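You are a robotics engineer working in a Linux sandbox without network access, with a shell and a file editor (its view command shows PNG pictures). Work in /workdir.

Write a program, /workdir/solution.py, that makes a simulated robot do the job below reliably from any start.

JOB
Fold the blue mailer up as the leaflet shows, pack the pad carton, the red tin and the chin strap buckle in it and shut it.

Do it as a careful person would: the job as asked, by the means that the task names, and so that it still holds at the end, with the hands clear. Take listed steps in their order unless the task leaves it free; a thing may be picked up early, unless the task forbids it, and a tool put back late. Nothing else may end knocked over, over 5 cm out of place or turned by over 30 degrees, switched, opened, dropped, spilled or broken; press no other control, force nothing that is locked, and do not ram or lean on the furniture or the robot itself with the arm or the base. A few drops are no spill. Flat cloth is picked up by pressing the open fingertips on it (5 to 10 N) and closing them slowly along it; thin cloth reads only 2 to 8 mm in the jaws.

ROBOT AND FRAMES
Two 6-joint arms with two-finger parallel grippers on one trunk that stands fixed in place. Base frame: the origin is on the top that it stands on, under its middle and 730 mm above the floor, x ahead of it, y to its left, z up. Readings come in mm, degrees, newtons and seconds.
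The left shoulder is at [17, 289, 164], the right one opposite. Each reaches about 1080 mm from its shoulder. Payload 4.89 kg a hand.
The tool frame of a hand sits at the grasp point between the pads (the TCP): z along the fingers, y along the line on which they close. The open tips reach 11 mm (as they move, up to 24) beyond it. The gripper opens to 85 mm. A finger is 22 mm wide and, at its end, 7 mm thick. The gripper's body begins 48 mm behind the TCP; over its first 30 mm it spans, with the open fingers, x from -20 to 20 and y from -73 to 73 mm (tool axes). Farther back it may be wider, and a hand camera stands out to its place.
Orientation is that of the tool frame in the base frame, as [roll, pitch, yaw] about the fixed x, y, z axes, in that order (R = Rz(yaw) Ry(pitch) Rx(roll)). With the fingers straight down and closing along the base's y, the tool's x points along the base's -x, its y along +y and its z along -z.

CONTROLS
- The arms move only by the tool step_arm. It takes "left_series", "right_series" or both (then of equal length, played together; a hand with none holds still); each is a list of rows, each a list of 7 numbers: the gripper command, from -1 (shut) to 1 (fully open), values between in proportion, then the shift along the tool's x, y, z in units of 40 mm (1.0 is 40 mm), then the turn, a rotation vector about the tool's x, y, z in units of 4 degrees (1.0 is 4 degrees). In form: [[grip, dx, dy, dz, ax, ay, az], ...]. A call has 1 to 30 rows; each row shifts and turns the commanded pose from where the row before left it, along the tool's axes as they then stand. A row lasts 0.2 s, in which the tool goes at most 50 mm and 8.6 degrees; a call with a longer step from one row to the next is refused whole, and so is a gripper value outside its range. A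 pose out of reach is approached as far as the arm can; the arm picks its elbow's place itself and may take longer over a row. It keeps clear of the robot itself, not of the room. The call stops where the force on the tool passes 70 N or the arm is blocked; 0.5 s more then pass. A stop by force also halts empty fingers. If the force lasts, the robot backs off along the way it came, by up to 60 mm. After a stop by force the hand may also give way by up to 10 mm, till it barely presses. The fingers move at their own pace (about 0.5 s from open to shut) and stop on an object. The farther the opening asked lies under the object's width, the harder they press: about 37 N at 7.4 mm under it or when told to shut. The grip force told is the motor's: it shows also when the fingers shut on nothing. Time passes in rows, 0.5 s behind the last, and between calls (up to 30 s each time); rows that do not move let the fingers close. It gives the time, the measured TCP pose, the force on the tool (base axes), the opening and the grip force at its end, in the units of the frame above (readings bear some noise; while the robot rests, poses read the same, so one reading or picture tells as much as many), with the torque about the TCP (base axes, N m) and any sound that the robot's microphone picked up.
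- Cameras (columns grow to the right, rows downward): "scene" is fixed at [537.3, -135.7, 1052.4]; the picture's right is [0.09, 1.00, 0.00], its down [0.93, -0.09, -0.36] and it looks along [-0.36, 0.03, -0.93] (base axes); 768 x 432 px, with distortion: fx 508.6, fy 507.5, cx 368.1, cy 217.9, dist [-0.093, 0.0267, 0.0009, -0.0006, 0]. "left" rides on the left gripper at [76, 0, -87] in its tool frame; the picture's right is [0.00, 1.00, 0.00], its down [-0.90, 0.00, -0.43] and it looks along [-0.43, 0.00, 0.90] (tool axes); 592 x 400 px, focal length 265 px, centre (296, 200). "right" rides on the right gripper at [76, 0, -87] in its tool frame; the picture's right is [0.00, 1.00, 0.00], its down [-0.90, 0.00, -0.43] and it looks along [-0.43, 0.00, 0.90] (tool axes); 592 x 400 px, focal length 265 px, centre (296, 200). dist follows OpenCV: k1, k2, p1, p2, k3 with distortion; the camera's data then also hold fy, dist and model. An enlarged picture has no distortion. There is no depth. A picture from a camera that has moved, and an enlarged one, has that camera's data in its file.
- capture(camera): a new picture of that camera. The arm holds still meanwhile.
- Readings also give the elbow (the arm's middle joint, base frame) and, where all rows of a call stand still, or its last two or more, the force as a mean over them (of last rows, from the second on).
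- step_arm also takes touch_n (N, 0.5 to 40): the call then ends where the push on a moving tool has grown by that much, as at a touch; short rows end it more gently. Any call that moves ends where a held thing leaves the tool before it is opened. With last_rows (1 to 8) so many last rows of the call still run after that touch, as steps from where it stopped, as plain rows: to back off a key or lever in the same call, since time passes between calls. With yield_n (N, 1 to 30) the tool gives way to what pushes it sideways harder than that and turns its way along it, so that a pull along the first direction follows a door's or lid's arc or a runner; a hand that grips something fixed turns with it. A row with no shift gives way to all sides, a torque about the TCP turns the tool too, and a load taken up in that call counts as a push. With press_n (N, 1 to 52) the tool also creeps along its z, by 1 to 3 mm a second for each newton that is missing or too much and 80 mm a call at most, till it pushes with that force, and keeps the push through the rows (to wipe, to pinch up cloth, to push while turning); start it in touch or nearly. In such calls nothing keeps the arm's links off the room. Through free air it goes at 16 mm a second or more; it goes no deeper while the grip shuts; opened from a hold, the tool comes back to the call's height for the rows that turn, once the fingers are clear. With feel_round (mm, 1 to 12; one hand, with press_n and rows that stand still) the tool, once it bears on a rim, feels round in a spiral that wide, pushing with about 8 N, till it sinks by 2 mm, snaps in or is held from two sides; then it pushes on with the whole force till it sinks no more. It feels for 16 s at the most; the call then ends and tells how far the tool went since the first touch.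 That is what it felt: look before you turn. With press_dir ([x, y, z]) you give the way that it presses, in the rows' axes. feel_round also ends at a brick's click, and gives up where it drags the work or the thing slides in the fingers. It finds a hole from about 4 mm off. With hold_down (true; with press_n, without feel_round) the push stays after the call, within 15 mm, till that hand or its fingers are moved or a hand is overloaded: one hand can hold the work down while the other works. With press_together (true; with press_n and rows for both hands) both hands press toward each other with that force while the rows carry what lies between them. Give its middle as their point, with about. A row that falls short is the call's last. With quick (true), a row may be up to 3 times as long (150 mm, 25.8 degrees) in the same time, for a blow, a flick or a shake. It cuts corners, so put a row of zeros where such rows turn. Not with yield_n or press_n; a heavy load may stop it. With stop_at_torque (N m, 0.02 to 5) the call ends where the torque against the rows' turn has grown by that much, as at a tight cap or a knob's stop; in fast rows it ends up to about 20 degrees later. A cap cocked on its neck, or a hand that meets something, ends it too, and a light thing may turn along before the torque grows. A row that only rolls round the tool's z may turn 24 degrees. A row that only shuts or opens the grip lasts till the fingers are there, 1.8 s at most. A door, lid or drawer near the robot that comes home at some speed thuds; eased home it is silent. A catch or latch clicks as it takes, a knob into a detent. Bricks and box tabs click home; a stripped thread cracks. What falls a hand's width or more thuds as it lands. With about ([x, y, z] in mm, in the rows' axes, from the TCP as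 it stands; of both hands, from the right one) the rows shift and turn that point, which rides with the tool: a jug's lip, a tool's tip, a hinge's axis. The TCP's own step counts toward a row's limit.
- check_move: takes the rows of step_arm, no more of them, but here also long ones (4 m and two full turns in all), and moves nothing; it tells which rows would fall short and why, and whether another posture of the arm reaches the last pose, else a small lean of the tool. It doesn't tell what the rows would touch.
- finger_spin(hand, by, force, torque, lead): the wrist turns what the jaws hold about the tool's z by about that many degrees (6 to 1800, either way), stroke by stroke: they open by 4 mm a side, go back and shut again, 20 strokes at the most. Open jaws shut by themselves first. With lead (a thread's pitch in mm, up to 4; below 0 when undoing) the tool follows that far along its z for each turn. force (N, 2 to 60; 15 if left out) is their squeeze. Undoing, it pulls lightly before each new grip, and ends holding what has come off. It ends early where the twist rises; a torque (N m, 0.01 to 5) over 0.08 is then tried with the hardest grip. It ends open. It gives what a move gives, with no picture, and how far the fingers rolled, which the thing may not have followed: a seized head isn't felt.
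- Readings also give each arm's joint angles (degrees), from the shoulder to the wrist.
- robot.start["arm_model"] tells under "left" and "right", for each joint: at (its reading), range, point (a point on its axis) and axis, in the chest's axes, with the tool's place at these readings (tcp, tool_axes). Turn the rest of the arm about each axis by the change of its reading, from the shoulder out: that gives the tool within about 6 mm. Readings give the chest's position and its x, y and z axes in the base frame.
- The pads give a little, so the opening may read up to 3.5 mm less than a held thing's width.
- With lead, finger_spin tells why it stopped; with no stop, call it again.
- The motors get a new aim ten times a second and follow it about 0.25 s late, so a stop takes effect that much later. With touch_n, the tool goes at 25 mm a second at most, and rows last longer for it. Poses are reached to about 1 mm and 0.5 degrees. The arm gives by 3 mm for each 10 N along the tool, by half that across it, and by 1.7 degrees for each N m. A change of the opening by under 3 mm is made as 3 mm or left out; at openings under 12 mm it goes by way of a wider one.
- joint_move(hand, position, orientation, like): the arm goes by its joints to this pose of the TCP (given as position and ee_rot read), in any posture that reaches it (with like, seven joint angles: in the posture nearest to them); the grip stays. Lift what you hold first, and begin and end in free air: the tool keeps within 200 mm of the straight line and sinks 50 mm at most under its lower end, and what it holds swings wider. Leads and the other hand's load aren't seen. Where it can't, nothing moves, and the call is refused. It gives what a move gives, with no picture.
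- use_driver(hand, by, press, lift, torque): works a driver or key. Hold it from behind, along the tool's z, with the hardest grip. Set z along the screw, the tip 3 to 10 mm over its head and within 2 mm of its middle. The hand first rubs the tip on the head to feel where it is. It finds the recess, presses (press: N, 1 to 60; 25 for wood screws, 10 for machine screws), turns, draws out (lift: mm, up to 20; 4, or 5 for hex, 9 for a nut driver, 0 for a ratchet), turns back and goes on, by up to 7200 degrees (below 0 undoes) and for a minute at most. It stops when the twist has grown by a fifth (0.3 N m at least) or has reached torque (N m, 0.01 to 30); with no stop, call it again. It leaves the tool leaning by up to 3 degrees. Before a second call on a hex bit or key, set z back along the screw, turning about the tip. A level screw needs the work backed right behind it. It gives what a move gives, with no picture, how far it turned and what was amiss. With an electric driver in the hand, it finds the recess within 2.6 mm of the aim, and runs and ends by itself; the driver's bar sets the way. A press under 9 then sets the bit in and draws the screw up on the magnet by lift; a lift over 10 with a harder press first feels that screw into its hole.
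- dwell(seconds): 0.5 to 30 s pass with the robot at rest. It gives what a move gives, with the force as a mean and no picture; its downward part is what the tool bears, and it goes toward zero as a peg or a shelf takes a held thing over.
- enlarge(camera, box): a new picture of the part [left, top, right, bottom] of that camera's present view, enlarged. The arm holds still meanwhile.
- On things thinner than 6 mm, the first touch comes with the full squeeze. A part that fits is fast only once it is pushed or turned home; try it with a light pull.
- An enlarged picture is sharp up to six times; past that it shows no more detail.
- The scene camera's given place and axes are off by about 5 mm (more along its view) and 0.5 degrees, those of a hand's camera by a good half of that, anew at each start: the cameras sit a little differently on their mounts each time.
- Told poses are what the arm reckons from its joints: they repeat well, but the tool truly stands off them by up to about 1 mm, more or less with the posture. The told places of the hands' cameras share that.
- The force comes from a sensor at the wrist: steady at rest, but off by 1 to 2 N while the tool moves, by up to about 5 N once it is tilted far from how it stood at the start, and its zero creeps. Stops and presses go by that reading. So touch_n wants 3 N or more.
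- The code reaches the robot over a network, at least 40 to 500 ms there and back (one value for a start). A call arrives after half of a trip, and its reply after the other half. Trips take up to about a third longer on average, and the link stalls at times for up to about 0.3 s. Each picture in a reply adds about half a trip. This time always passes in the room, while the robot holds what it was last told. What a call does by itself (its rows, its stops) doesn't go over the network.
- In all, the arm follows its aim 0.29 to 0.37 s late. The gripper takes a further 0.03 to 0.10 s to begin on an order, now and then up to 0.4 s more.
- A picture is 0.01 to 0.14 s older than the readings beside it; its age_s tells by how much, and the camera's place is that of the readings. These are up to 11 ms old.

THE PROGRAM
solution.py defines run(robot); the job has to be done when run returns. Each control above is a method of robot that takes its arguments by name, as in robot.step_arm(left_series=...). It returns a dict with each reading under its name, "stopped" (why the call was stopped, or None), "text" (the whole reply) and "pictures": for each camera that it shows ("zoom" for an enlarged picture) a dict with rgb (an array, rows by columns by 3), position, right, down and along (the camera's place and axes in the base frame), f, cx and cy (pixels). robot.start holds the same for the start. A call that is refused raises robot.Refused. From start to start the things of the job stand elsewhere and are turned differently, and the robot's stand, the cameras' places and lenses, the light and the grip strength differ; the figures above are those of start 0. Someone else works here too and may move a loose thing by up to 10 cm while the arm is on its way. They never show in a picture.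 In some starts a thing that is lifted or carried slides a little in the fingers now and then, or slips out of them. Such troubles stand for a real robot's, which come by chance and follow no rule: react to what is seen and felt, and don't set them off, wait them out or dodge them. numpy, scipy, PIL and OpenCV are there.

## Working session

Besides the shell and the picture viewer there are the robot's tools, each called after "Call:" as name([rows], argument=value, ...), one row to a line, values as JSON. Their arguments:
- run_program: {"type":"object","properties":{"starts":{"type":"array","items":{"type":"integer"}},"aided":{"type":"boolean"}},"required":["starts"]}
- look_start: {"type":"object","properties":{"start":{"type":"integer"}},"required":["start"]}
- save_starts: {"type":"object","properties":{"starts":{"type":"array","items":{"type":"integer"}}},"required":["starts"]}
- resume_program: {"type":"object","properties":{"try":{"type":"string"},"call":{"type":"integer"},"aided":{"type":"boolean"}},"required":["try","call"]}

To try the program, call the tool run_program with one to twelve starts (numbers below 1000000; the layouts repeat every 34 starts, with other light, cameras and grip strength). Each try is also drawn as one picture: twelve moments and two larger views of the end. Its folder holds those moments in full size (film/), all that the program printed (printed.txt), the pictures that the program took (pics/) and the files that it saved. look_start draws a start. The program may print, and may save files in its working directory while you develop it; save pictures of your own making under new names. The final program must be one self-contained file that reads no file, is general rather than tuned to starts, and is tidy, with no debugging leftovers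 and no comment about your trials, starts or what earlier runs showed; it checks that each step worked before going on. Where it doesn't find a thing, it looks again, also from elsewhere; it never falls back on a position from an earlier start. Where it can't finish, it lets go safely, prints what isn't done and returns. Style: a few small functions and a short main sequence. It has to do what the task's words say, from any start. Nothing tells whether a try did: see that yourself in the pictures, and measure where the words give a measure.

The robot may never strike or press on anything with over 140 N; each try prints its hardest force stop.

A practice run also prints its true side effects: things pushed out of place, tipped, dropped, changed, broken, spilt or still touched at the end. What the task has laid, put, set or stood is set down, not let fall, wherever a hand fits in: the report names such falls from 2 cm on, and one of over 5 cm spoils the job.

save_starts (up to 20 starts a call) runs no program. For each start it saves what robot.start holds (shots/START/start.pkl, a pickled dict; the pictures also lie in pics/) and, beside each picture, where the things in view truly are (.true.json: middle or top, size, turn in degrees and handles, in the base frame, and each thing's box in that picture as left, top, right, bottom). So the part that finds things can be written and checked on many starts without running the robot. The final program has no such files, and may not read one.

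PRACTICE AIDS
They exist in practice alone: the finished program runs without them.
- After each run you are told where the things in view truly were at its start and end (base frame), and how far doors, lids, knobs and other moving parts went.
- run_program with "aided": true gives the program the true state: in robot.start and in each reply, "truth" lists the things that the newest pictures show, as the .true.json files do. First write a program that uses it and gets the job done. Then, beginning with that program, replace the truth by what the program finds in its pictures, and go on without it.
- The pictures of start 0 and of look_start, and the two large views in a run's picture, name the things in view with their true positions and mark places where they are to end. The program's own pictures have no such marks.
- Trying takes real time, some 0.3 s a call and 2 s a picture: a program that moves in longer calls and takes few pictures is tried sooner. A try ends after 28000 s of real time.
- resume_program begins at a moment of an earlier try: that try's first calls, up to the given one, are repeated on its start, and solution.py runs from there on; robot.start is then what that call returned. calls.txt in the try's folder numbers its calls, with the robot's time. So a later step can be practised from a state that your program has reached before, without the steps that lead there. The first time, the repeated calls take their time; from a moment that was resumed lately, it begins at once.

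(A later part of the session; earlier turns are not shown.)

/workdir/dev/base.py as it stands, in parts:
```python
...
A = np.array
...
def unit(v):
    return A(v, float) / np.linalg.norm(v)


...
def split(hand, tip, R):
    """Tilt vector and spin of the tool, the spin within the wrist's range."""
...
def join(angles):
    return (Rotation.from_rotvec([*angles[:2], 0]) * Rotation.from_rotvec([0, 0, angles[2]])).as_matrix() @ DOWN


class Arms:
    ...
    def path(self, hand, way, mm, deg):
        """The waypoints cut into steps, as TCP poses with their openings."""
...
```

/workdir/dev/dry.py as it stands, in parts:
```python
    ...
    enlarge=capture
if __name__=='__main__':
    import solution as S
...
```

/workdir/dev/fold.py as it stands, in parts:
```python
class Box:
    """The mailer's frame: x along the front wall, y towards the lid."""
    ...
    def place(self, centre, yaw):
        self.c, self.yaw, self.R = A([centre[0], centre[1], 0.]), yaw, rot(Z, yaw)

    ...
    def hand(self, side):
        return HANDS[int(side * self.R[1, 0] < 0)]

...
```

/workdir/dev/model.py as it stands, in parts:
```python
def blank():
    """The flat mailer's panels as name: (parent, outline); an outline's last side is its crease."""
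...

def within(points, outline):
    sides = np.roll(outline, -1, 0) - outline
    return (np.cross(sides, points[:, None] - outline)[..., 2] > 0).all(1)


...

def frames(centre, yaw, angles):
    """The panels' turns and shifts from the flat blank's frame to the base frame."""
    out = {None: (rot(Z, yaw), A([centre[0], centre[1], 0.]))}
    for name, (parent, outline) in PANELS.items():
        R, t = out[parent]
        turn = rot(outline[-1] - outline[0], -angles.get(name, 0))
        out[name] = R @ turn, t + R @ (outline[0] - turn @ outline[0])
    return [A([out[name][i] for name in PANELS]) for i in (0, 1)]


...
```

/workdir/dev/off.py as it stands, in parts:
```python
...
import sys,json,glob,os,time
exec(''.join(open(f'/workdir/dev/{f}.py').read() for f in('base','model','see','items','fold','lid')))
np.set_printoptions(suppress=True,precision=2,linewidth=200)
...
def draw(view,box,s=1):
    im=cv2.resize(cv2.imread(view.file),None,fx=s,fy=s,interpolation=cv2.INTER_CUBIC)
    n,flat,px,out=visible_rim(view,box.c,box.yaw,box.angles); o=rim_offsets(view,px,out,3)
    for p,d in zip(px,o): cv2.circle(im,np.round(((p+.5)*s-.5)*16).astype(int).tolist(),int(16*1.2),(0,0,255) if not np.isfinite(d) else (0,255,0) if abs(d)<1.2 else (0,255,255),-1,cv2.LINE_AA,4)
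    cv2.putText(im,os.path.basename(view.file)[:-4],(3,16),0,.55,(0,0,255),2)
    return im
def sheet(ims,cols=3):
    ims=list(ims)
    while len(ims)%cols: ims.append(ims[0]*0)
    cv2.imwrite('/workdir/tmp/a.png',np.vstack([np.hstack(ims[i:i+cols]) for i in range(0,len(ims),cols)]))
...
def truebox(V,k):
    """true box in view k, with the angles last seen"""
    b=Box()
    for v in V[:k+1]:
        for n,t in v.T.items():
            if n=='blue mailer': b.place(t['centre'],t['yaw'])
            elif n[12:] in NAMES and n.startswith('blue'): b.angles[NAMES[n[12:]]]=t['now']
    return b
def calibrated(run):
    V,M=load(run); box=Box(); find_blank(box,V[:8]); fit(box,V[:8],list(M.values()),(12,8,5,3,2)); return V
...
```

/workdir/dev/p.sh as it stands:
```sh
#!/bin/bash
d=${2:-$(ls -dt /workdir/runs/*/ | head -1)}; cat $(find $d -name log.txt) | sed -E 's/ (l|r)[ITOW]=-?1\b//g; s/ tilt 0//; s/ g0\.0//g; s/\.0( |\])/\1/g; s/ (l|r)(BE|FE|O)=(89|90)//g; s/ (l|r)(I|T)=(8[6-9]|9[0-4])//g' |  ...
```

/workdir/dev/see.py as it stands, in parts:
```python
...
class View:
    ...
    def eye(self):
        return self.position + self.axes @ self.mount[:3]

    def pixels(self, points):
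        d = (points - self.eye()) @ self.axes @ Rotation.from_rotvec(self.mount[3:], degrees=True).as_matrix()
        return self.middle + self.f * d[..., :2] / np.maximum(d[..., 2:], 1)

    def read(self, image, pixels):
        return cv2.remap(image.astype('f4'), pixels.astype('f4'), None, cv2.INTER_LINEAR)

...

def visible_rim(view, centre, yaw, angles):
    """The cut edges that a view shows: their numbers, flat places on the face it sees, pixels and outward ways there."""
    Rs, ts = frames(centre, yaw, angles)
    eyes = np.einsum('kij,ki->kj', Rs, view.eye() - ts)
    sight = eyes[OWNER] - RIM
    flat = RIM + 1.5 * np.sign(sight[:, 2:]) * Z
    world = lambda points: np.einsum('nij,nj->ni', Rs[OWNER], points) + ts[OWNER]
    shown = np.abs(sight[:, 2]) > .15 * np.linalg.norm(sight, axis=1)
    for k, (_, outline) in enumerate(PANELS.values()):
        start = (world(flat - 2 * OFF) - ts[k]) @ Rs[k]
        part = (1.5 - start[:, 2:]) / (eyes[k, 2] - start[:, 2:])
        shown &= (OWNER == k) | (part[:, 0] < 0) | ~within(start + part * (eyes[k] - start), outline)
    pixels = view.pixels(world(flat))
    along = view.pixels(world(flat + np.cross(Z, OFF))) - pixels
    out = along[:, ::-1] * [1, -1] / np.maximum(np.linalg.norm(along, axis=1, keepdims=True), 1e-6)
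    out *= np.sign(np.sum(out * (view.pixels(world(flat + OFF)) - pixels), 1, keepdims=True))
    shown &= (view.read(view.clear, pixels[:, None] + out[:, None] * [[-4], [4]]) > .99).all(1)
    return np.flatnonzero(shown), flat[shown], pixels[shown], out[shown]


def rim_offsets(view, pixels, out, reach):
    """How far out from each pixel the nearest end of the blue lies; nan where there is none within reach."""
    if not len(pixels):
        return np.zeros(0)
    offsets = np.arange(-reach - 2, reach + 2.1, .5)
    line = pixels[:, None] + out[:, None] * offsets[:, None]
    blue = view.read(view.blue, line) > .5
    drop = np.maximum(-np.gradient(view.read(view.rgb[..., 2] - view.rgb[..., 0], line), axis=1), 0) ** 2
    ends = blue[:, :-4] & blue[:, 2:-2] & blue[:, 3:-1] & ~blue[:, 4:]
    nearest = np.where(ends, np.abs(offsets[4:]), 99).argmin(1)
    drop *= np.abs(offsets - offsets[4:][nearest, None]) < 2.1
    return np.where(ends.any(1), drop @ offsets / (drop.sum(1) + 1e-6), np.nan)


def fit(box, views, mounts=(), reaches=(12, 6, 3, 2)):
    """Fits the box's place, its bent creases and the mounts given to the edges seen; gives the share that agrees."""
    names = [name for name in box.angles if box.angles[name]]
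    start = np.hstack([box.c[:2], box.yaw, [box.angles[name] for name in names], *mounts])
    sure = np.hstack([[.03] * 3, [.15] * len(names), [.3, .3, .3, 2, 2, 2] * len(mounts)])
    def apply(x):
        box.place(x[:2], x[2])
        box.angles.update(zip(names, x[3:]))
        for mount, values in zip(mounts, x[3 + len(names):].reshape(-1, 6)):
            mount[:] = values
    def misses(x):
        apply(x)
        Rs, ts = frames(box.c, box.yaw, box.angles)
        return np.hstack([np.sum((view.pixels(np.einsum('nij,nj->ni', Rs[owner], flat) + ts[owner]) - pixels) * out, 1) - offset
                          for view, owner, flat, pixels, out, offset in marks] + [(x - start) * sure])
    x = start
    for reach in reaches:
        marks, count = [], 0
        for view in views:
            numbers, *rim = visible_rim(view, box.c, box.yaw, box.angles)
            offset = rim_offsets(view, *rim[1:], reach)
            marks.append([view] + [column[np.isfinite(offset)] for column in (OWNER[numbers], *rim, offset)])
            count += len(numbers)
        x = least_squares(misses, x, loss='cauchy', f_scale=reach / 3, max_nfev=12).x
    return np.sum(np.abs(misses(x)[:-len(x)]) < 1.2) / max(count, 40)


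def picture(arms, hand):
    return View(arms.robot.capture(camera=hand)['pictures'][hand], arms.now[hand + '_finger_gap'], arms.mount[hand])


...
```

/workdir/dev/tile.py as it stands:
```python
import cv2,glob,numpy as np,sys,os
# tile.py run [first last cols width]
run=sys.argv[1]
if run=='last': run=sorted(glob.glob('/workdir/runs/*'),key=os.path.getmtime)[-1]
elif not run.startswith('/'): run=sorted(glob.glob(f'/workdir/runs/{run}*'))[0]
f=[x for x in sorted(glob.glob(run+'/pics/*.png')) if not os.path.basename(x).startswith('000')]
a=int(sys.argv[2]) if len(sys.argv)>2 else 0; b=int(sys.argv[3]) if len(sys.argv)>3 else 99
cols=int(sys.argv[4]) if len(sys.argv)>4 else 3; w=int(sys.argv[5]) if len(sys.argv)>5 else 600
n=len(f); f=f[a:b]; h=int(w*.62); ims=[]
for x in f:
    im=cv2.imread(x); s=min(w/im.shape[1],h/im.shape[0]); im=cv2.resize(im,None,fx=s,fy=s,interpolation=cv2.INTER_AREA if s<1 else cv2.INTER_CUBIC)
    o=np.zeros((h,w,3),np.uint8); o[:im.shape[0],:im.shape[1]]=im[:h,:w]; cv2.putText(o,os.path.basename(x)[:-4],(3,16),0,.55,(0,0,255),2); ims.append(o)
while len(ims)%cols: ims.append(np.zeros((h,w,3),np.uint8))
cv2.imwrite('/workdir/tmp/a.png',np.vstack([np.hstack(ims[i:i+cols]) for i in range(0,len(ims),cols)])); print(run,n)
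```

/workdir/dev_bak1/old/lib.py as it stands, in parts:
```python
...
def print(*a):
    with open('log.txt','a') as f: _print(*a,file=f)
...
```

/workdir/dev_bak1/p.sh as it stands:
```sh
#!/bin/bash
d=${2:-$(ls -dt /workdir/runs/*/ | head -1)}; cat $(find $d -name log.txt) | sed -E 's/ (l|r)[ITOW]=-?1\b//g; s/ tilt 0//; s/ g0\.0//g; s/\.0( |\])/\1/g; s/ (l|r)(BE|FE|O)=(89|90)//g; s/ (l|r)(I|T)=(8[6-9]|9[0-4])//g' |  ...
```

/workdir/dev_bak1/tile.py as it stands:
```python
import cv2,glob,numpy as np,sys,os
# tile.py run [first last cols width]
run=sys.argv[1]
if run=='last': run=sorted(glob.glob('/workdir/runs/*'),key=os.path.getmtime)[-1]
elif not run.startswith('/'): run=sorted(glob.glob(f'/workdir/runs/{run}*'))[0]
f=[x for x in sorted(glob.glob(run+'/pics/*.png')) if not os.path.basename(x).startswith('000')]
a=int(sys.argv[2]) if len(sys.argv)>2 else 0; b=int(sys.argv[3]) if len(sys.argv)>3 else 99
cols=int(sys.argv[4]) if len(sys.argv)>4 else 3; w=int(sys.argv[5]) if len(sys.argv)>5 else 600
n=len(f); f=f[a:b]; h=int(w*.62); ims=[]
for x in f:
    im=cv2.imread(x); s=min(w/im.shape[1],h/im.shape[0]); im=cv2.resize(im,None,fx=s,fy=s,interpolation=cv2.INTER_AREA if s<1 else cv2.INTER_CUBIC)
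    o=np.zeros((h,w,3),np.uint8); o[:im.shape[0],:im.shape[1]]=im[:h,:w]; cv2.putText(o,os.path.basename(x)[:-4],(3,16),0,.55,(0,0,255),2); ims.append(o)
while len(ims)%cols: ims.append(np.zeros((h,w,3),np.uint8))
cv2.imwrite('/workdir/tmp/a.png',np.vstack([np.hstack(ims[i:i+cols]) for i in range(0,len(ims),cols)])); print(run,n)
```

View /workdir/tmp/a.png

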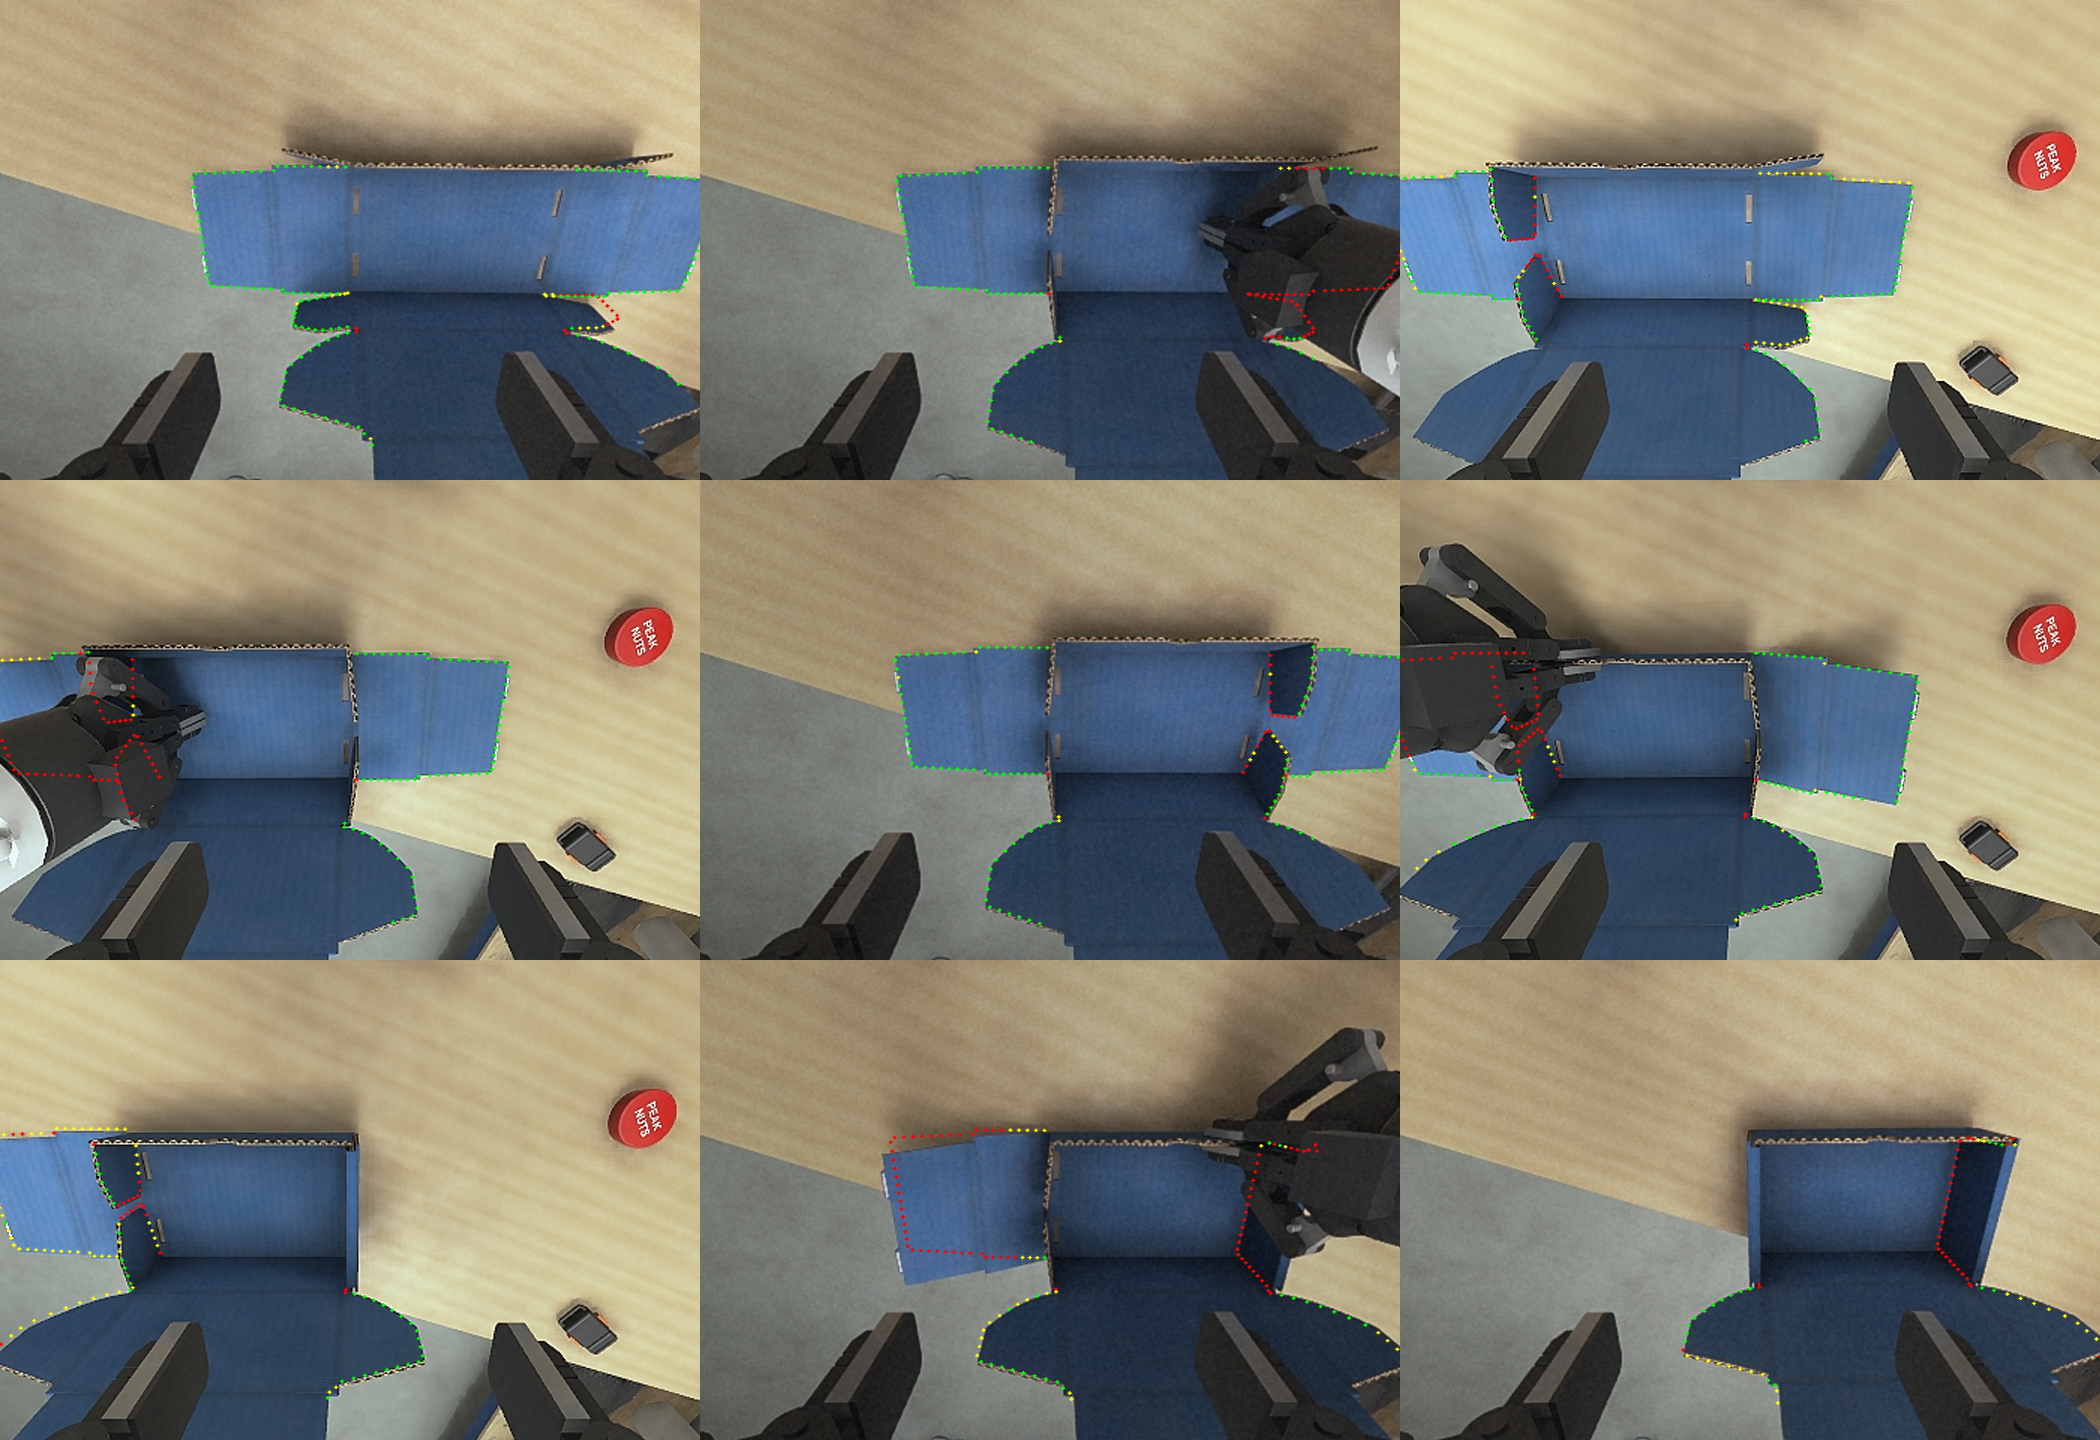

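```bash
cd /workdir && python3 - <<'E'
s=open('dev/model.py').read()
a=s.index('def within'); b=s.index('def frames')
s=s[:a]+'''def slab(outline):
    """A panel as a solid: its planes' normals and offsets, and which of them are blue rather than cut."""
    ends = np.roll(outline, -1, 0)
    normals = A([unit(np.cross(side, Z)) for side in ends - outline])
    beside = ((outline + ends) / 2 + normals)[:, :2]
    joined = [any(cv2.pointPolygonTest(o[:, :2].astype('f4'), tuple(p), False) > 0 for _, o in PANELS.values()) for p in beside]
    return np.vstack([normals, Z, -Z]), A([*np.sum(normals * outline, 1), 3, 0]), A(joined + [True, True])


def rims():
    """Points along the sides of both faces of all panels, with the side's direction and the panel's number."""
    found = []
    for number, (_, outline) in enumerate(PANELS.values()):
        for a, b in zip(outline, np.roll(outline, -1, 0)):
            n = int(np.linalg.norm(b - a) / 7)
            found += [[*a + (b - a) * (i + .5) / n + face * Z, *unit(b - a), number] for i in range(n) for face in (-1.5, 1.5)]
    found = A(found)
    return found[:, :3], found[:, 3:6], found[:, 6].astype(int)


PANELS = blank()
SLABS = [slab(outline) for _, outline in PANELS.values()]
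RIM, ALONG, OWNER = rims()


'''+s[b:]
open('dev/model.py','w').write(s)
s=open('dev/see.py').read()
s=s.replace('''    def pixels(self, points):
        d = (points - self.eye()) @ self.axes @ Rotation.from_rotvec(self.mount[3:], degrees=True).as_matrix()
        return self.middle + self.f * d[..., :2] / np.maximum(d[..., 2:], 1)
''','''    def turn(self):
        return self.axes @ Rotation.from_rotvec(self.mount[3:], degrees=True).as_matrix()

    def pixels(self, points):
        d = (points - self.eye()) @ self.turn()
        return self.middle + self.f * d[..., :2] / np.maximum(d[..., 2:], 1)

    def rays(self, pixels):
        return np.insert((pixels - self.middle) / self.f, 2, 1, axis=-1) @ self.turn().T
''')
a=s.index('def visible_rim'); b=s.index('def rim_offsets')
s=s[:a]+'''def render(view, pixels, Rs, ts):
    """The number of the panel whose blue should show at each pixel; -1 for a cut edge or no card."""
    rays = view.rays(pixels)
    depth, shown = np.full(rays.shape[:-1], np.inf), np.full(rays.shape[:-1], -1)
    for number, ((normals, offsets, blue), R, t) in enumerate(zip(SLABS, Rs, ts)):
        slope = rays @ R @ normals.T + 1e-12
        reach = (offsets - normals @ ((view.eye() - t) @ R)) / slope
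        enter = np.where(slope < 0, reach, 0)
        hit = enter.max(-1) < np.minimum(np.where(slope > 0, reach, np.inf).min(-1), depth)
        depth[hit], shown[hit] = enter[hit].max(-1), np.where(blue[enter[hit].argmax(-1)], number, -1)
    return shown


def visible_rim(view, box):
    """The rim points at which the blue should end in a view: their numbers, their pixels and the ways out there."""
    Rs, ts = frames(box.c, box.yaw, box.angles)
    pixels, ahead = (view.pixels(np.einsum('nij,nj->ni', Rs[OWNER], points) + ts[OWNER]) for points in (RIM, RIM + ALONG))
    out = (ahead - pixels)[:, ::-1] * [1, -1] / (np.linalg.norm(ahead - pixels, axis=1, keepdims=True) + 1e-9)
    shown = render(view, pixels[:, None] + out[:, None] * [[-2.5], [-.4], [.4], [2.5]], Rs, ts)
    flip = shown[:, 1] < 0
    out[flip], shown[flip] = -out[flip], shown[flip, ::-1]
    good = (shown[:, 0] >= 0) & (shown[:, 1] == OWNER) & (shown[:, 2] < 0)
    good &= (view.read(view.clear, pixels[:, None] + out[:, None] * [[-4], [4]]) > .99).all(1)
    return np.flatnonzero(good), pixels[good], out[good]


'''+s[b:]
a=s.index('def fit('); b=s.index('def picture')
s=s[:a]+'''def fit(box, views, mounts=(), reaches=(12, 8, 5, 3, 2)):
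    """Fits the box's place, its loose creases (those not at 0 or 90) and the mounts given to the edges seen.
    Gives the panel of each rim point that should show and whether it does."""
    names = [name for name in box.angles if box.angles[name] % 90]
    x = start = np.hstack([box.c[:2], box.yaw, [box.angles[name] for name in names], *mounts])
    sure = np.hstack([[.03] * 3, [.15] * len(names), [.3, .3, .3, 2, 2, 2] * len(mounts)])
    def misses(x):
        box.place(x[:2], x[2])
        box.angles.update(zip(names, x[3:]))
        for mount, values in zip(mounts, x[3 + len(names):].reshape(-1, 6)):
            mount[:] = values
        Rs, ts = frames(box.c, box.yaw, box.angles)
        points = np.einsum('nij,nj->ni', Rs[OWNER], RIM) + ts[OWNER]
        return np.hstack([np.sum((view.pixels(points[numbers]) - pixels) * out, 1) - offset
                          for view, (numbers, pixels, out), offset in zip(views, marks, offsets)])
    def costs(x):
        miss = np.nan_to_num(misses(x)) * 3 / reach
        return np.hstack([np.sign(miss) * np.sqrt(np.log1p(miss ** 2)), (x - start) * sure])
    for reach in reaches:
        marks = [visible_rim(view, box) for view in views]
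        offsets = [rim_offsets(view, pixels, out, reach) for view, (_, pixels, out) in zip(views, marks)]
        x = least_squares(costs, x, max_nfev=12).x
        agrees = np.abs(misses(x)) < 1.5
    return OWNER[np.hstack([numbers for numbers, _, _ in marks])], agrees


'''+s[b:]
open('dev/see.py','w').write(s)
s=open('dev/off.py').read()
s=s.replace("n,flat,px,out=visible_rim(view,box.c,box.yaw,box.angles)","n,px,out=visible_rim(view,box)")
open('dev/off.py','w').write(s)
E
cat > tmp/v6.py <<'E'
import sys; sys.path[:0]=['/workdir/dev']
from off import *
rng=np.random.default_rng(int(os.environ.get('SEED',0))); J=float(os.environ.get('J',3))
sh=lambda n:(n if isinstance(n,str) else 'lr'[n[1]>0]+''.join(w[0] for w in n[0].split()).upper())
def nominal(t):
    a={}
    for n,v in t.angles.items():
        k=n if isinstance(n,str) else n[0]
        if k in('front','back'): a[n]=0 if v<20 else 83
        elif k=='lid': a[n]=90 if v>60 else .1 if t.angles.get(('inner',1),0)>45 else 0
        elif 'ear' in k: a[n]=(-11 if t.angles.get(k.split()[0],0)>20 else 0) if v<30 else 90 if t.angles.get(('inner',n[1]),0)>45 else 85
        elif k=='outer': a[n]=0 if v<10 else 28.5 if v<60 else 90
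        elif k in('ridge','inner'): a[n]=90*(v>45)
        elif k=='tuck': a[n]=67*(v>30)
        elif k=='wing': a[n]=87*(v>40)
    if a.get(('inner',-1)): a['back']=88.5; a['front']=88.5
    return a
if __name__=='__main__':
  for r in sys.argv[1:]:
    V=calibrated(r); print(r); ims=[]
    for k,v in enumerate(V):
        if k<8 or 'blue mailer' not in v.T or abs(v.position[2]-313)>35 or v.axes[2,2]>-.89: continue
        t=truebox(V,k)
        if np.hypot(*(v.position-t.c)[:2])>160: continue
        b=Box(t.c[:2]+rng.uniform(-J,J,2),t.yaw+rng.uniform(-J,J)/2); b.angles=nominal(t); t0=time.time()
        o,ok=fit(b,[v]); N=list(PANELS)
        print(k,v.hand[0],f'{ok.mean():.2f}',b.c[:2]-t.c[:2],round(b.yaw-t.yaw,1),' '.join(f'{sh(n)}{b.angles[n]-t.angles[n]:+.0f}({ok[o==N.index(n)].sum()}/{(o==N.index(n)).sum()})' for n in b.angles if b.angles[n]))
        ims.append(draw(v,b,1.5)[:480,90:790])
    sheet([cv2.resize(i,None,fx=.7,fy=.7,interpolation=cv2.INTER_AREA) for i in ims[-12:]],4)
E
python3 tmp/v6.py 044_start35 044_start46 044_start41 | cut -c1-220
```

```text
044_start35
8 r 0.73 [-0.23  2.44] -0.1 
10 r 0.83 [0.45 2.09] 0.3 rFE-0(0/0) front-1(0/1) lFE+1(5/16)
11 r 0.88 [-0.12  1.89] -0.4 rFE-0(0/0) rBE-2(16/19) front+1(0/0) back+0(1/1) lFE-0(0/19) lBE-13(16/18)
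12 r 0.55 [3.06 3.23] -1.3 rFE+8(9/18) rBE-1(17/18) front+11(25/52) back+1(1/1) lFE+3(6/18) lBE+0(0/18)
13 r 0.53 [0.87 2.17] -0.5 rFE-4(5/7) rBE+0(14/17) front+13(2/53) back+0(2/3) lFE+11(3/16) lBE+1(2/19)
14 l 0.97 [0.92 0.1 ] -0.7 rFE+1(8/8) rBE+1(13/14) front-0(25/26) back+0(1/2) lFE-1(13/15) lBE-2(19/19)
15 l 0.72 [0.23 0.09] -0.6 rFE-0(0/8) rBE+0(0/14) front+8(0/2) back+0(2/2) lFE-0(0/0) lBE-2(19/19)
16 l 0.73 [ 0.43 -0.51] -0.3 rFE-0(0/8) rBE+0(0/14) front-0(21/25) back+0(2/2) lFE+1(0/0) lBE+2(11/17)
18 l 0.67 [ 0.25 -1.15] -0.5 rFE+0(0/8) rBE+12(7/14) front-3(0/0) back+0(2/2) lFE+2(0/0) lO+0(20/22) lBE+0(13/14)
19 l 0.67 [ 0.   -0.98] -0.4 rFE+0(0/8) rBE+14(6/14) front-3(0/5) back+0(1/1) lFE+2(0/0) lO+1(21/24) lBE+1(15/19)
20 l 0.66 [0.18 0.35] -0.5 rFE+1(7/8) rBE+0(8/13) front-1(4/54) back+0(1/1) lFE+0(0/6) lO+0(17/20) lR+2(0/0) lBE+0(0/0) lI-2(0/0)
21 r 0.47 [1.59 2.49] -0.5 rFE-2(4/5) rBE+1(8/10) front-2(25/56) back+1(1/1) lFE+0(0/1) lO+0(4/17) lR+3(4/7) lBE+0(0/0) lI-2(1/6)
22 r 0.72 [1.48 1.53] -0.3 rI+4(0/0) rR-3(0/0) rO+0(19/22) rFE+0(0/7) rBE+0(0/0) front-2(30/56) back-0(1/1) lid+1(3/3) lFE+0(0/1) lO+0(16/16) lR+3(0/0) lBE+0(0/0) lI-2(3/5)
30 r 0.91 [2.73 1.8 ] -0.1 rI+3(0/0) rR-3(0/0) rO+0(17/17) rFE+0(0/1) rBE+0(0/0) front-2(25/25) back+2(0/0) lid-1(2/2) lFE+0(0/1) lO+0(17/18) lR+3(0/0) lBE+0(0/0) lI-2(0/0)
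044_start46
10 r 0.79 [-0.04  0.38] -0.6 
11 r 0.69 [-1.05  0.73] -0.4 front-0(2/52) rFE+1(14/18) lFE-2(0/0)
12 r 0.83 [2.52 0.14] 0.1 front-1(0/2) rFE-2(0/0) lFE+1(9/16)
13 r 0.85 [1.32 0.2 ] -0.3 front+2(0/0) rFE-2(0/1) lFE-2(0/19) back+0(1/1) rBE-2(18/19) lBE-12(16/19)
14 r 0.63 [ 1.55 -0.02] -0.4 front+2(0/1) rFE-2(0/0) lFE-2(0/20) back+0(1/1) rBE-2(18/19) lBE-0(0/18)
15 r 0.52 [1.41 0.21] -0.4 front+10(3/54) rFE+2(0/0) lFE+8(3/16) back+0(2/3) rBE+1(13/13) lBE-1(1/19)
16 l 0.94 [1.13 0.33] -0.4 front-0(26/27) rFE+0(8/8) lFE-1(12/15) back+0(1/2) rBE+0(9/13) lBE-2(19/19)
17 l 0.72 [1.22 0.19] -0.4 front+6(0/0) rFE+10(1/8) lFE-2(0/0) back+0(0/2) rBE+2(0/14) lBE-2(19/19)
18 l 0.73 [1.62 0.59] -0.0 front-0(6/6) rFE+2(0/8) lFE+2(0/0) back+0(2/2) rBE+2(0/13) lBE+1(16/17)
19 r 0.98 [ 1.82 -0.21] -0.1 front-0(26/26) rFE+2(0/0) lFE+1(8/8) back+0(2/2) rBE+1(14/14) lBE+1(11/14)
20 l 0.65 [1.34 0.06] -0.1 front-3(0/4) rFE+2(0/8) lFE+2(0/0) lO+0(22/22) back-0(1/2) rBE+11(7/14) lBE+1(14/14)
21 l 0.66 [1.33 0.21] 0.0 front-3(0/1) rFE+2(0/8) lFE+2(0/0) lO+0(21/22) back+0(1/1) rBE+15(6/13) lBE+1(12/17)
22 l 0.89 [2.05 0.62] -0.2 front-1(45/54) rFE+1(7/8) lFE+0(2/7) lO+0(21/23) back+0(1/1) rBE+0(8/13) lR+3(0/0) lI-2(0/0) lBE+0(0/0)
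23 r 0.55 [2.63 0.85] -0.5 front-2(32/56) rFE+2(0/0) lFE+0(0/1) lO+0(4/17) back+0(1/1) rBE+1(17/19) lR+3(0/0) lI-2(4/6) lBE+0(0/0)
24 r 0.91 [1.95 0.88] -0.6 front-1(50/56) rFE+0(4/6) rO+0(18/20) rR-1(0/0) lFE+0(0/1) rI+1(0/0) lO+0(15/15) back+0(1/1) rBE+0(0/0) lR+3(0/0) lI-2(4/5) lBE+0(0/0) lid+1(3/3)
26 r 0.92 [2.95 1.27] -0.6 front-2(27/27) rFE+0(0/1) rO+0(18/19) rR-1(0/0) lFE+0(0/1) rI+1(0/0) lO+0(17/18) back+2(0/0) rBE+0(0/0) lR+3(0/0) lI-2(0/0) lBE+0(0/0) lid-1(2/2)
28 l 0.91 [2.31 0.59] -0.3 front-0(51/51) rFE+0(0/1) rO+0(17/19) rR-1(0/0) lFE+0(0/1) rI+1(0/0) lO+0(17/20) back+0(0/0) rBE+0(0/0) lR+3(0/0) lI-3(0/0) lBE+0(0/0) lid+1(2/2)
044_start41
10 r 0.82 [0.43 0.05] -0.3 
11 r 0.72 [0.05 0.24] 0.2 rFE+1(14/19) front-1(2/54) lFE+0(0/0)
12 r 0.82 [0.57 0.14] 0.4 rFE+0(0/0) front-1(0/2) lFE+1(10/19)
13 r 0.82 [ 0.11 -0.07] -0.0 rFE+10(5/15) rBE-2(19/19) front+14(27/53) back+0(1/1) lFE+10(8/16) lBE-13(17/19)
14 r 0.59 [0.56 0.11] -0.1 rFE+3(3/18) rBE-1(19/19) front+8(23/53) back+0(1/1) lFE+10(4/14) lBE+1(0/18)
15 r 0.73 [-0.14  0.27] -0.2 rFE+1(0/0) rBE+1(15/16) front+0(22/26) back+0(2/3) lFE+0(0/0) lBE+0(3/19)
16 l 0.96 [1.3  0.92] -0.1 rFE+0(8/8) rBE+0(11/14) front-0(26/26) back+0(1/2) lFE-1(13/15) lBE-2(19/19)
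17 l 0.73 [0.46 1.02] -0.0 rFE+11(1/8) rBE+1(0/14) front+4(0/1) back+0(1/2) lFE+0(0/0) lBE-2(19/19)
18 l 0.74 [0.72 0.4 ] 0.3 rFE+1(0/8) rBE+1(0/14) front+1(19/23) back+0(2/2) lFE+1(0/0) lBE+1(14/14)
20 l 0.62 [0.23 0.26] 0.2 rFE+1(0/8) rBE+1(8/14) front-6(4/24) back-0(2/2) lFE+2(0/0) lO+0(21/22) lBE+1(13/13)
21 l 0.71 [0.4  0.21] 0.4 rFE+1(0/8) rBE+2(6/13) front-3(0/1) back+0(1/1) lFE+2(0/0) lO+0(25/25) lBE+1(15/17)
22 l 0.88 [1.56 1.2 ] 0.5 rFE+1(7/8) rBE+0(8/13) front-1(46/55) back+0(1/1) lFE+0(4/6) lO+0(18/21) lR+4(0/0) lBE+0(0/0) lI-3(0/0)
23 r 0.49 [0.6  1.01] 0.6 rFE+1(0/0) rBE+0(14/17) front-2(25/55) back+1(1/1) lFE+0(0/1) lO+0(3/17) lR+4(3/3) lBE+0(0/0) lI-3(1/6)
28 r 0.57 [-0.67  0.18] 0.3 rFE+0(0/0) rI+6(0/0) rR-5(0/0) rO+0(5/12) rBE+0(0/0) front-0(0/0) back+2(25/26) lFE+0(0/0) lO+0(18/18) lR+4(0/2) lBE+0(0/0) lI-3(0/0) lid-31(0/0)
```

View /workdir/tmp/a.png

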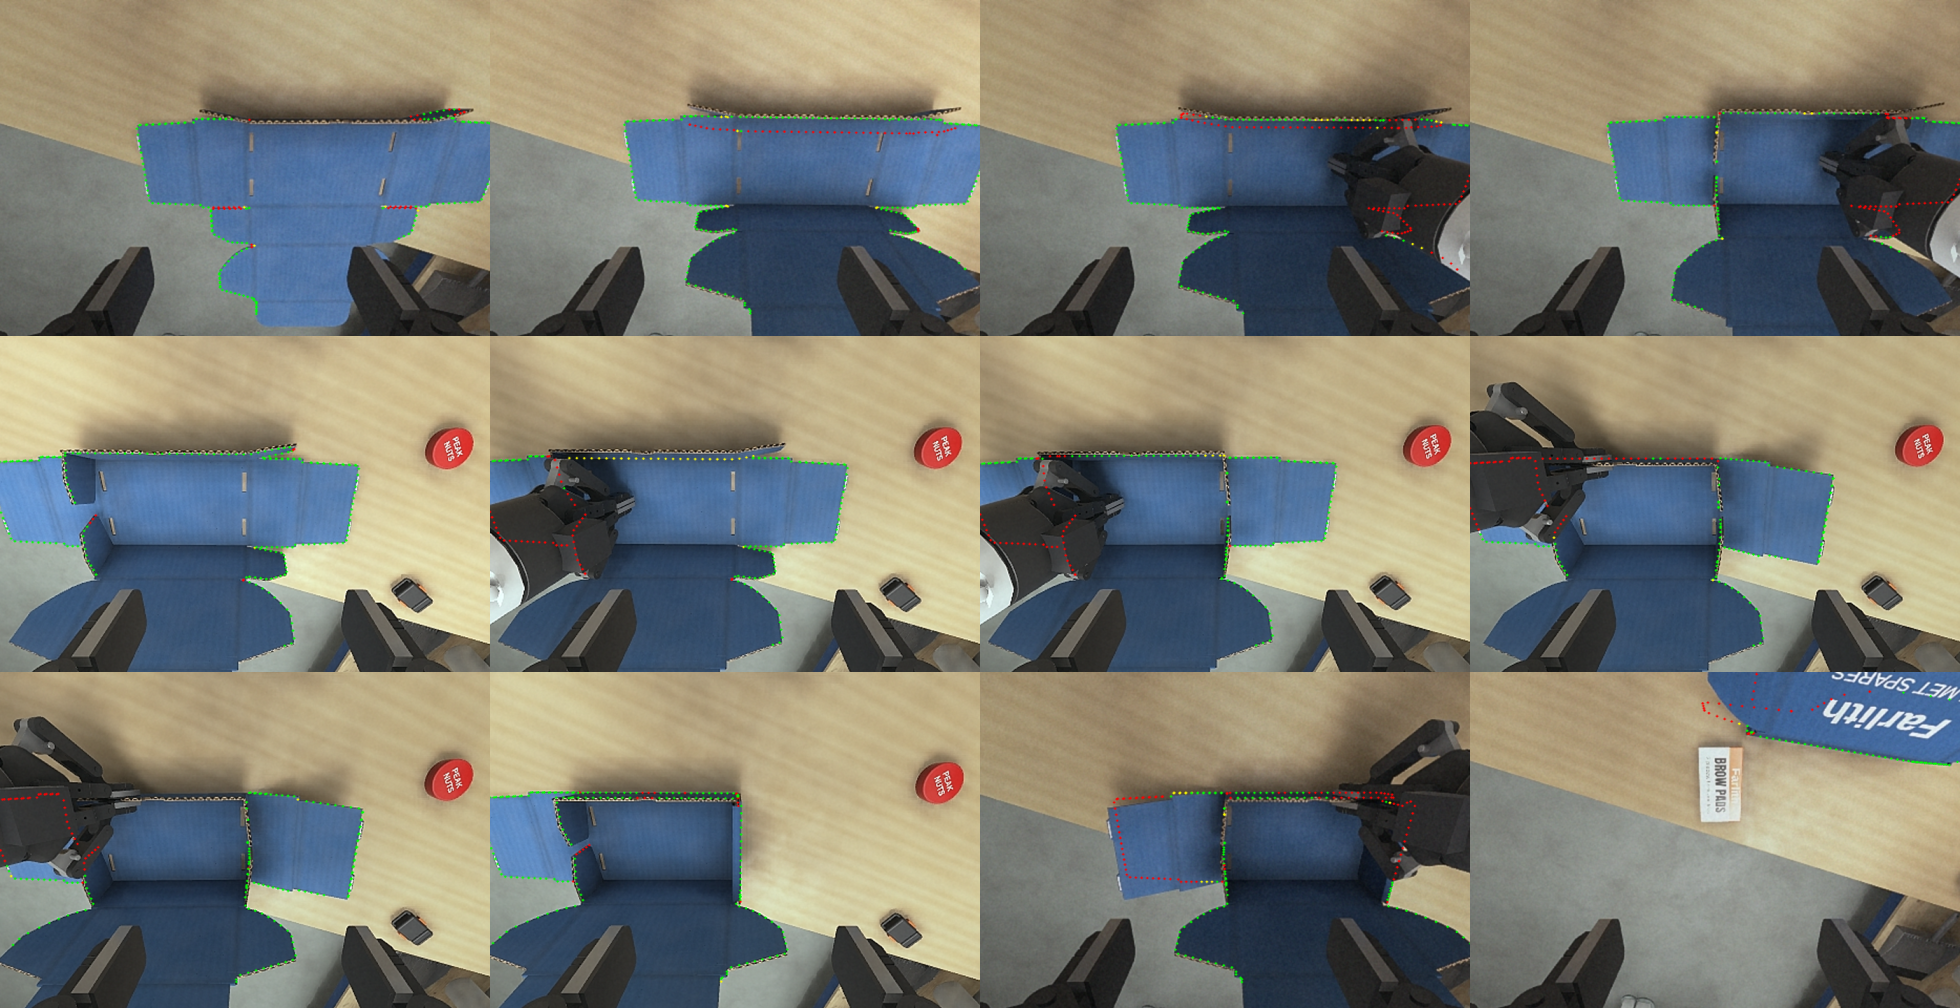

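```bash
cd /workdir && sed -n 268,284p runs/044_start46/calls.txt | cut -c1-260; grep -h "STOP\|NOTE" runs/044*/log.txt | cut -c1-150; ls runs/044_start46/pics | grep png | tail -9 | tr '\n' ' '; python3 dev/tile.py 044_start46 25 31 3 600
```

```text
268 616.9 s capture
269 620.2 s step_arm
270 620.3 s capture
271 623.5 s step_arm
272 623.5 s capture
273 626.7 s step_arm
274 626.7 s capture
275 630.3 s step_arm
276 630.4 s capture
277 633.7 s step_arm
278 633.8 s capture
279 637.0 s step_arm
280 637.1 s capture
281 643.2 s step_arm
282 649.9 s step_arm
283 650.8 s step_arm
284 652.1 s step_arm
  NOTE 331 left hand out of reach, approached as far as the arm can: row 20 (row 20: the arm would meet the other arm; short by 5.0 mm and 0.0 degrees
  STOP 282 stopped in row 24 (right hand): the force on the tool passed its limit at 85 N (the readings are from after the stop); the commanded pose i
  STOP 305 stopped in row 8 (left hand): the force on the tool passed its limit at 76 N (the readings are from after the stop); the commanded pose is 
  STOP 355 stopped in row 15 (right hand): the arm was blocked (upper arm on something outside); the commanded pose is now the measured one
314_left.png 316_left.png 318_right.png 320_right.png 322_right.png 324_right.png 331_left.png 340_left.png 346_left.png /workdir/runs/044_start46 40
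```

View /workdir/tmp/a.png

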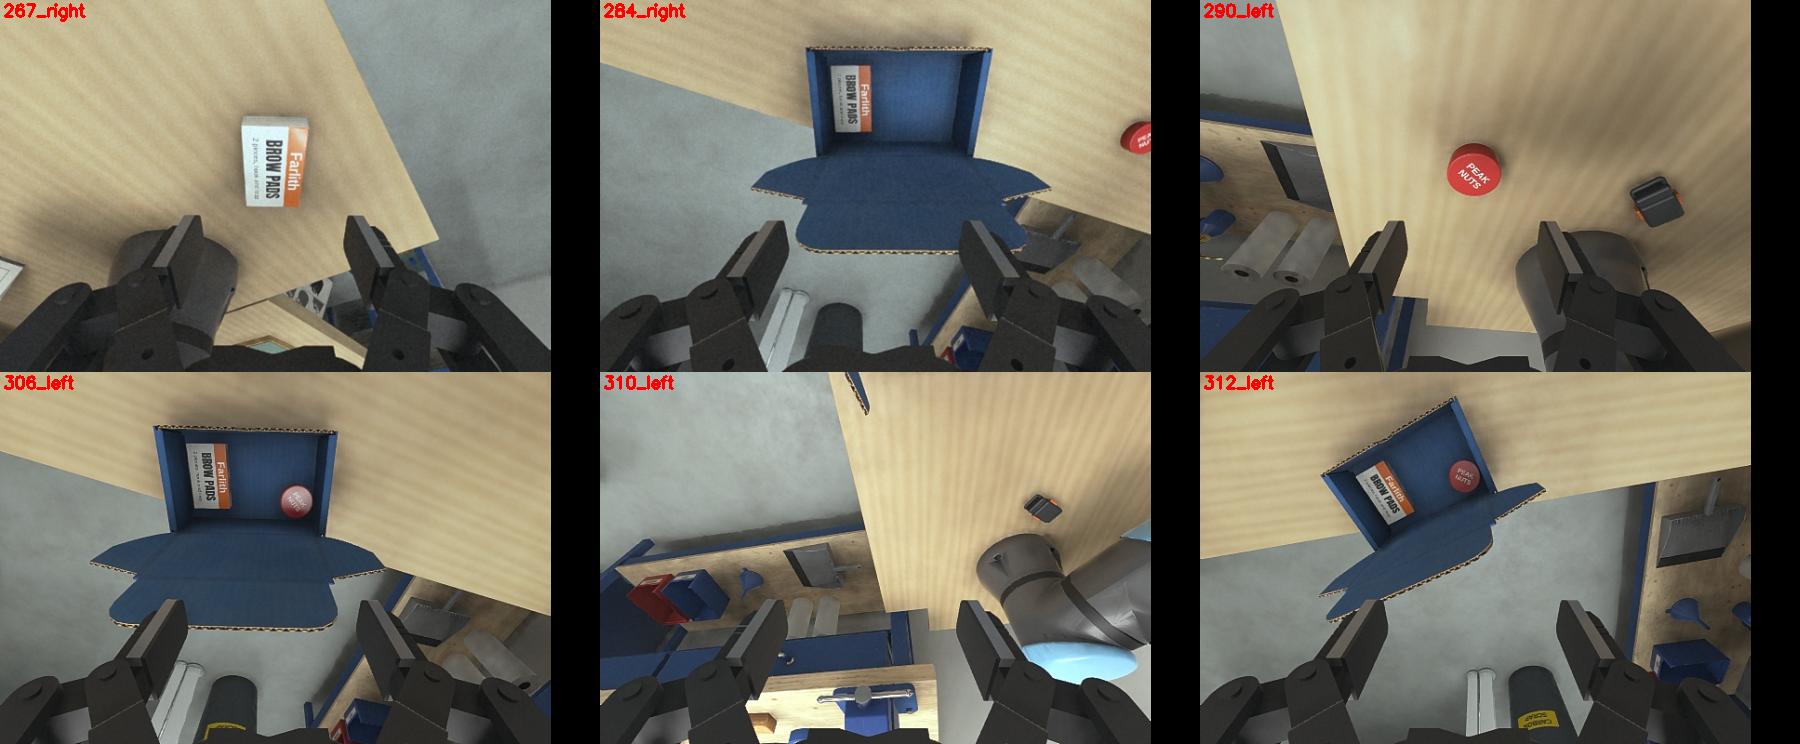

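```bash
cd /workdir && dev/p.sh 200 runs/044_start53 | tail -32 | cut -c1-170; grep -h "blocked" -B3 runs/044_start53/calls.txt | head
```

```text
  MOVED 319 pad carton [292.0, -122.0, 12] -121 -> [299.0, -179.0, 34] -130 36
  MOVED 319 red tin [216.0, -39.0, 12] -175 -> [233.0, -85.0, 23] 167 36
  MOVED 319 chin strap buckle [283.0, 161.0, 12] -51 -> [303.0, -65.0, 82] -162 7
  MOVED 320 blue mailer [252.0, -153.0, 35] -47 -> [249.0, -158.0, 57] -61 80
  MOVED 320 pad carton [299.0, -179.0, 34] -130 -> [283.0, -192.0, 42] -151 81
  MOVED 320 red tin [233.0, -85.0, 23] 167 -> [232.0, -96.0, 26] 128 80
  MOVED 320 chin strap buckle [303.0, -65.0, 82] -162 -> [312.0, -62.0, 46] -162 12
  MOVED 321 blue mailer [249.0, -158.0, 57] -61 -> [240.0, -161.0, 58] -65 89
  MOVED 321 pad carton [283.0, -192.0, 42] -151 -> [269.0, -198.0, 41] -164 90
  MOVED 321 red tin [232.0, -96.0, 26] 128 -> [223.0, -101.0, 25] 116 89
  MOVED 321 chin strap buckle [312.0, -62.0, 46] -162 -> [313.0, -62.0, 35] -163 13
  MOVED 323 chin strap buckle [313.0, -64.0, 36] -163 -> [306.0, -63.0, 8] -164 0
  MOVED 324 blue mailer [236.0, -165.0, 58] -65 -> [190.0, -190.0, 33] -62 34
  MOVED 324 pad carton [267.0, -202.0, 41] 82 -> [229.0, -222.0, 32] -152 34
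  MOVED 324 red tin [223.0, -106.0, 25] 109 -> [191.0, -121.0, 22] 159 34
  MOVED 325 blue mailer [190.0, -190.0, 33] -62 -> [180.0, -195.0, 3] -62 1
  MOVED 325 pad carton [229.0, -222.0, 32] -152 -> [216.0, -228.0, 12] -152 1
  MOVED 325 red tin [191.0, -121.0, 22] 159 -> [181.0, -126.0, 12] 164 1
#327 LOOK l t=813 share 0.00 err [142.5 129.2] -10.4 [95.2 89.7 84.2 85.2 79.8 83.7 87.5 88.1 -23.5 86.6 88.5 83.6] | M[180 -195 2] -62 tilt 1 B=89 lW=-10 lid=42 rW=-10 t
   VISION OFF
  find chin strap buckle 0.33 [301. -74.] 41.5
  find chin strap buckle 0.71 [306 -64] 16.0
hold chin strap buckle [306. -64.   0.  16.  15.] 37 None
  find chin strap buckle 0.72 [305 -65] 16.0
#353 gripped 38.9 t=879 r[-56.5 171.5 8.8] F[-1.6 1 0.7] g36.8 | M[180 -195 2] -62 B=89 lW=-10 lid=41
  MOVED 354 chin strap buckle [307.0, -64.0, 11] -164 -> [342.0, -172.0, 129] 67 0
  MOVED 355 chin strap buckle [342.0, -172.0, 129] 67 -> [268.0, -193.0, 121] 22 1
  STOP 355 stopped in row 15 (right hand): the arm was blocked (upper arm on something outside); the commanded pose is now the measured one
FAILED stopped in row 15 (right hand): the arm was blocked (upper arm on something outside); the commanded pose is now the measured one
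real 796.7606117725372 891.2
044_start53
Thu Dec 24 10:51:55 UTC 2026
```

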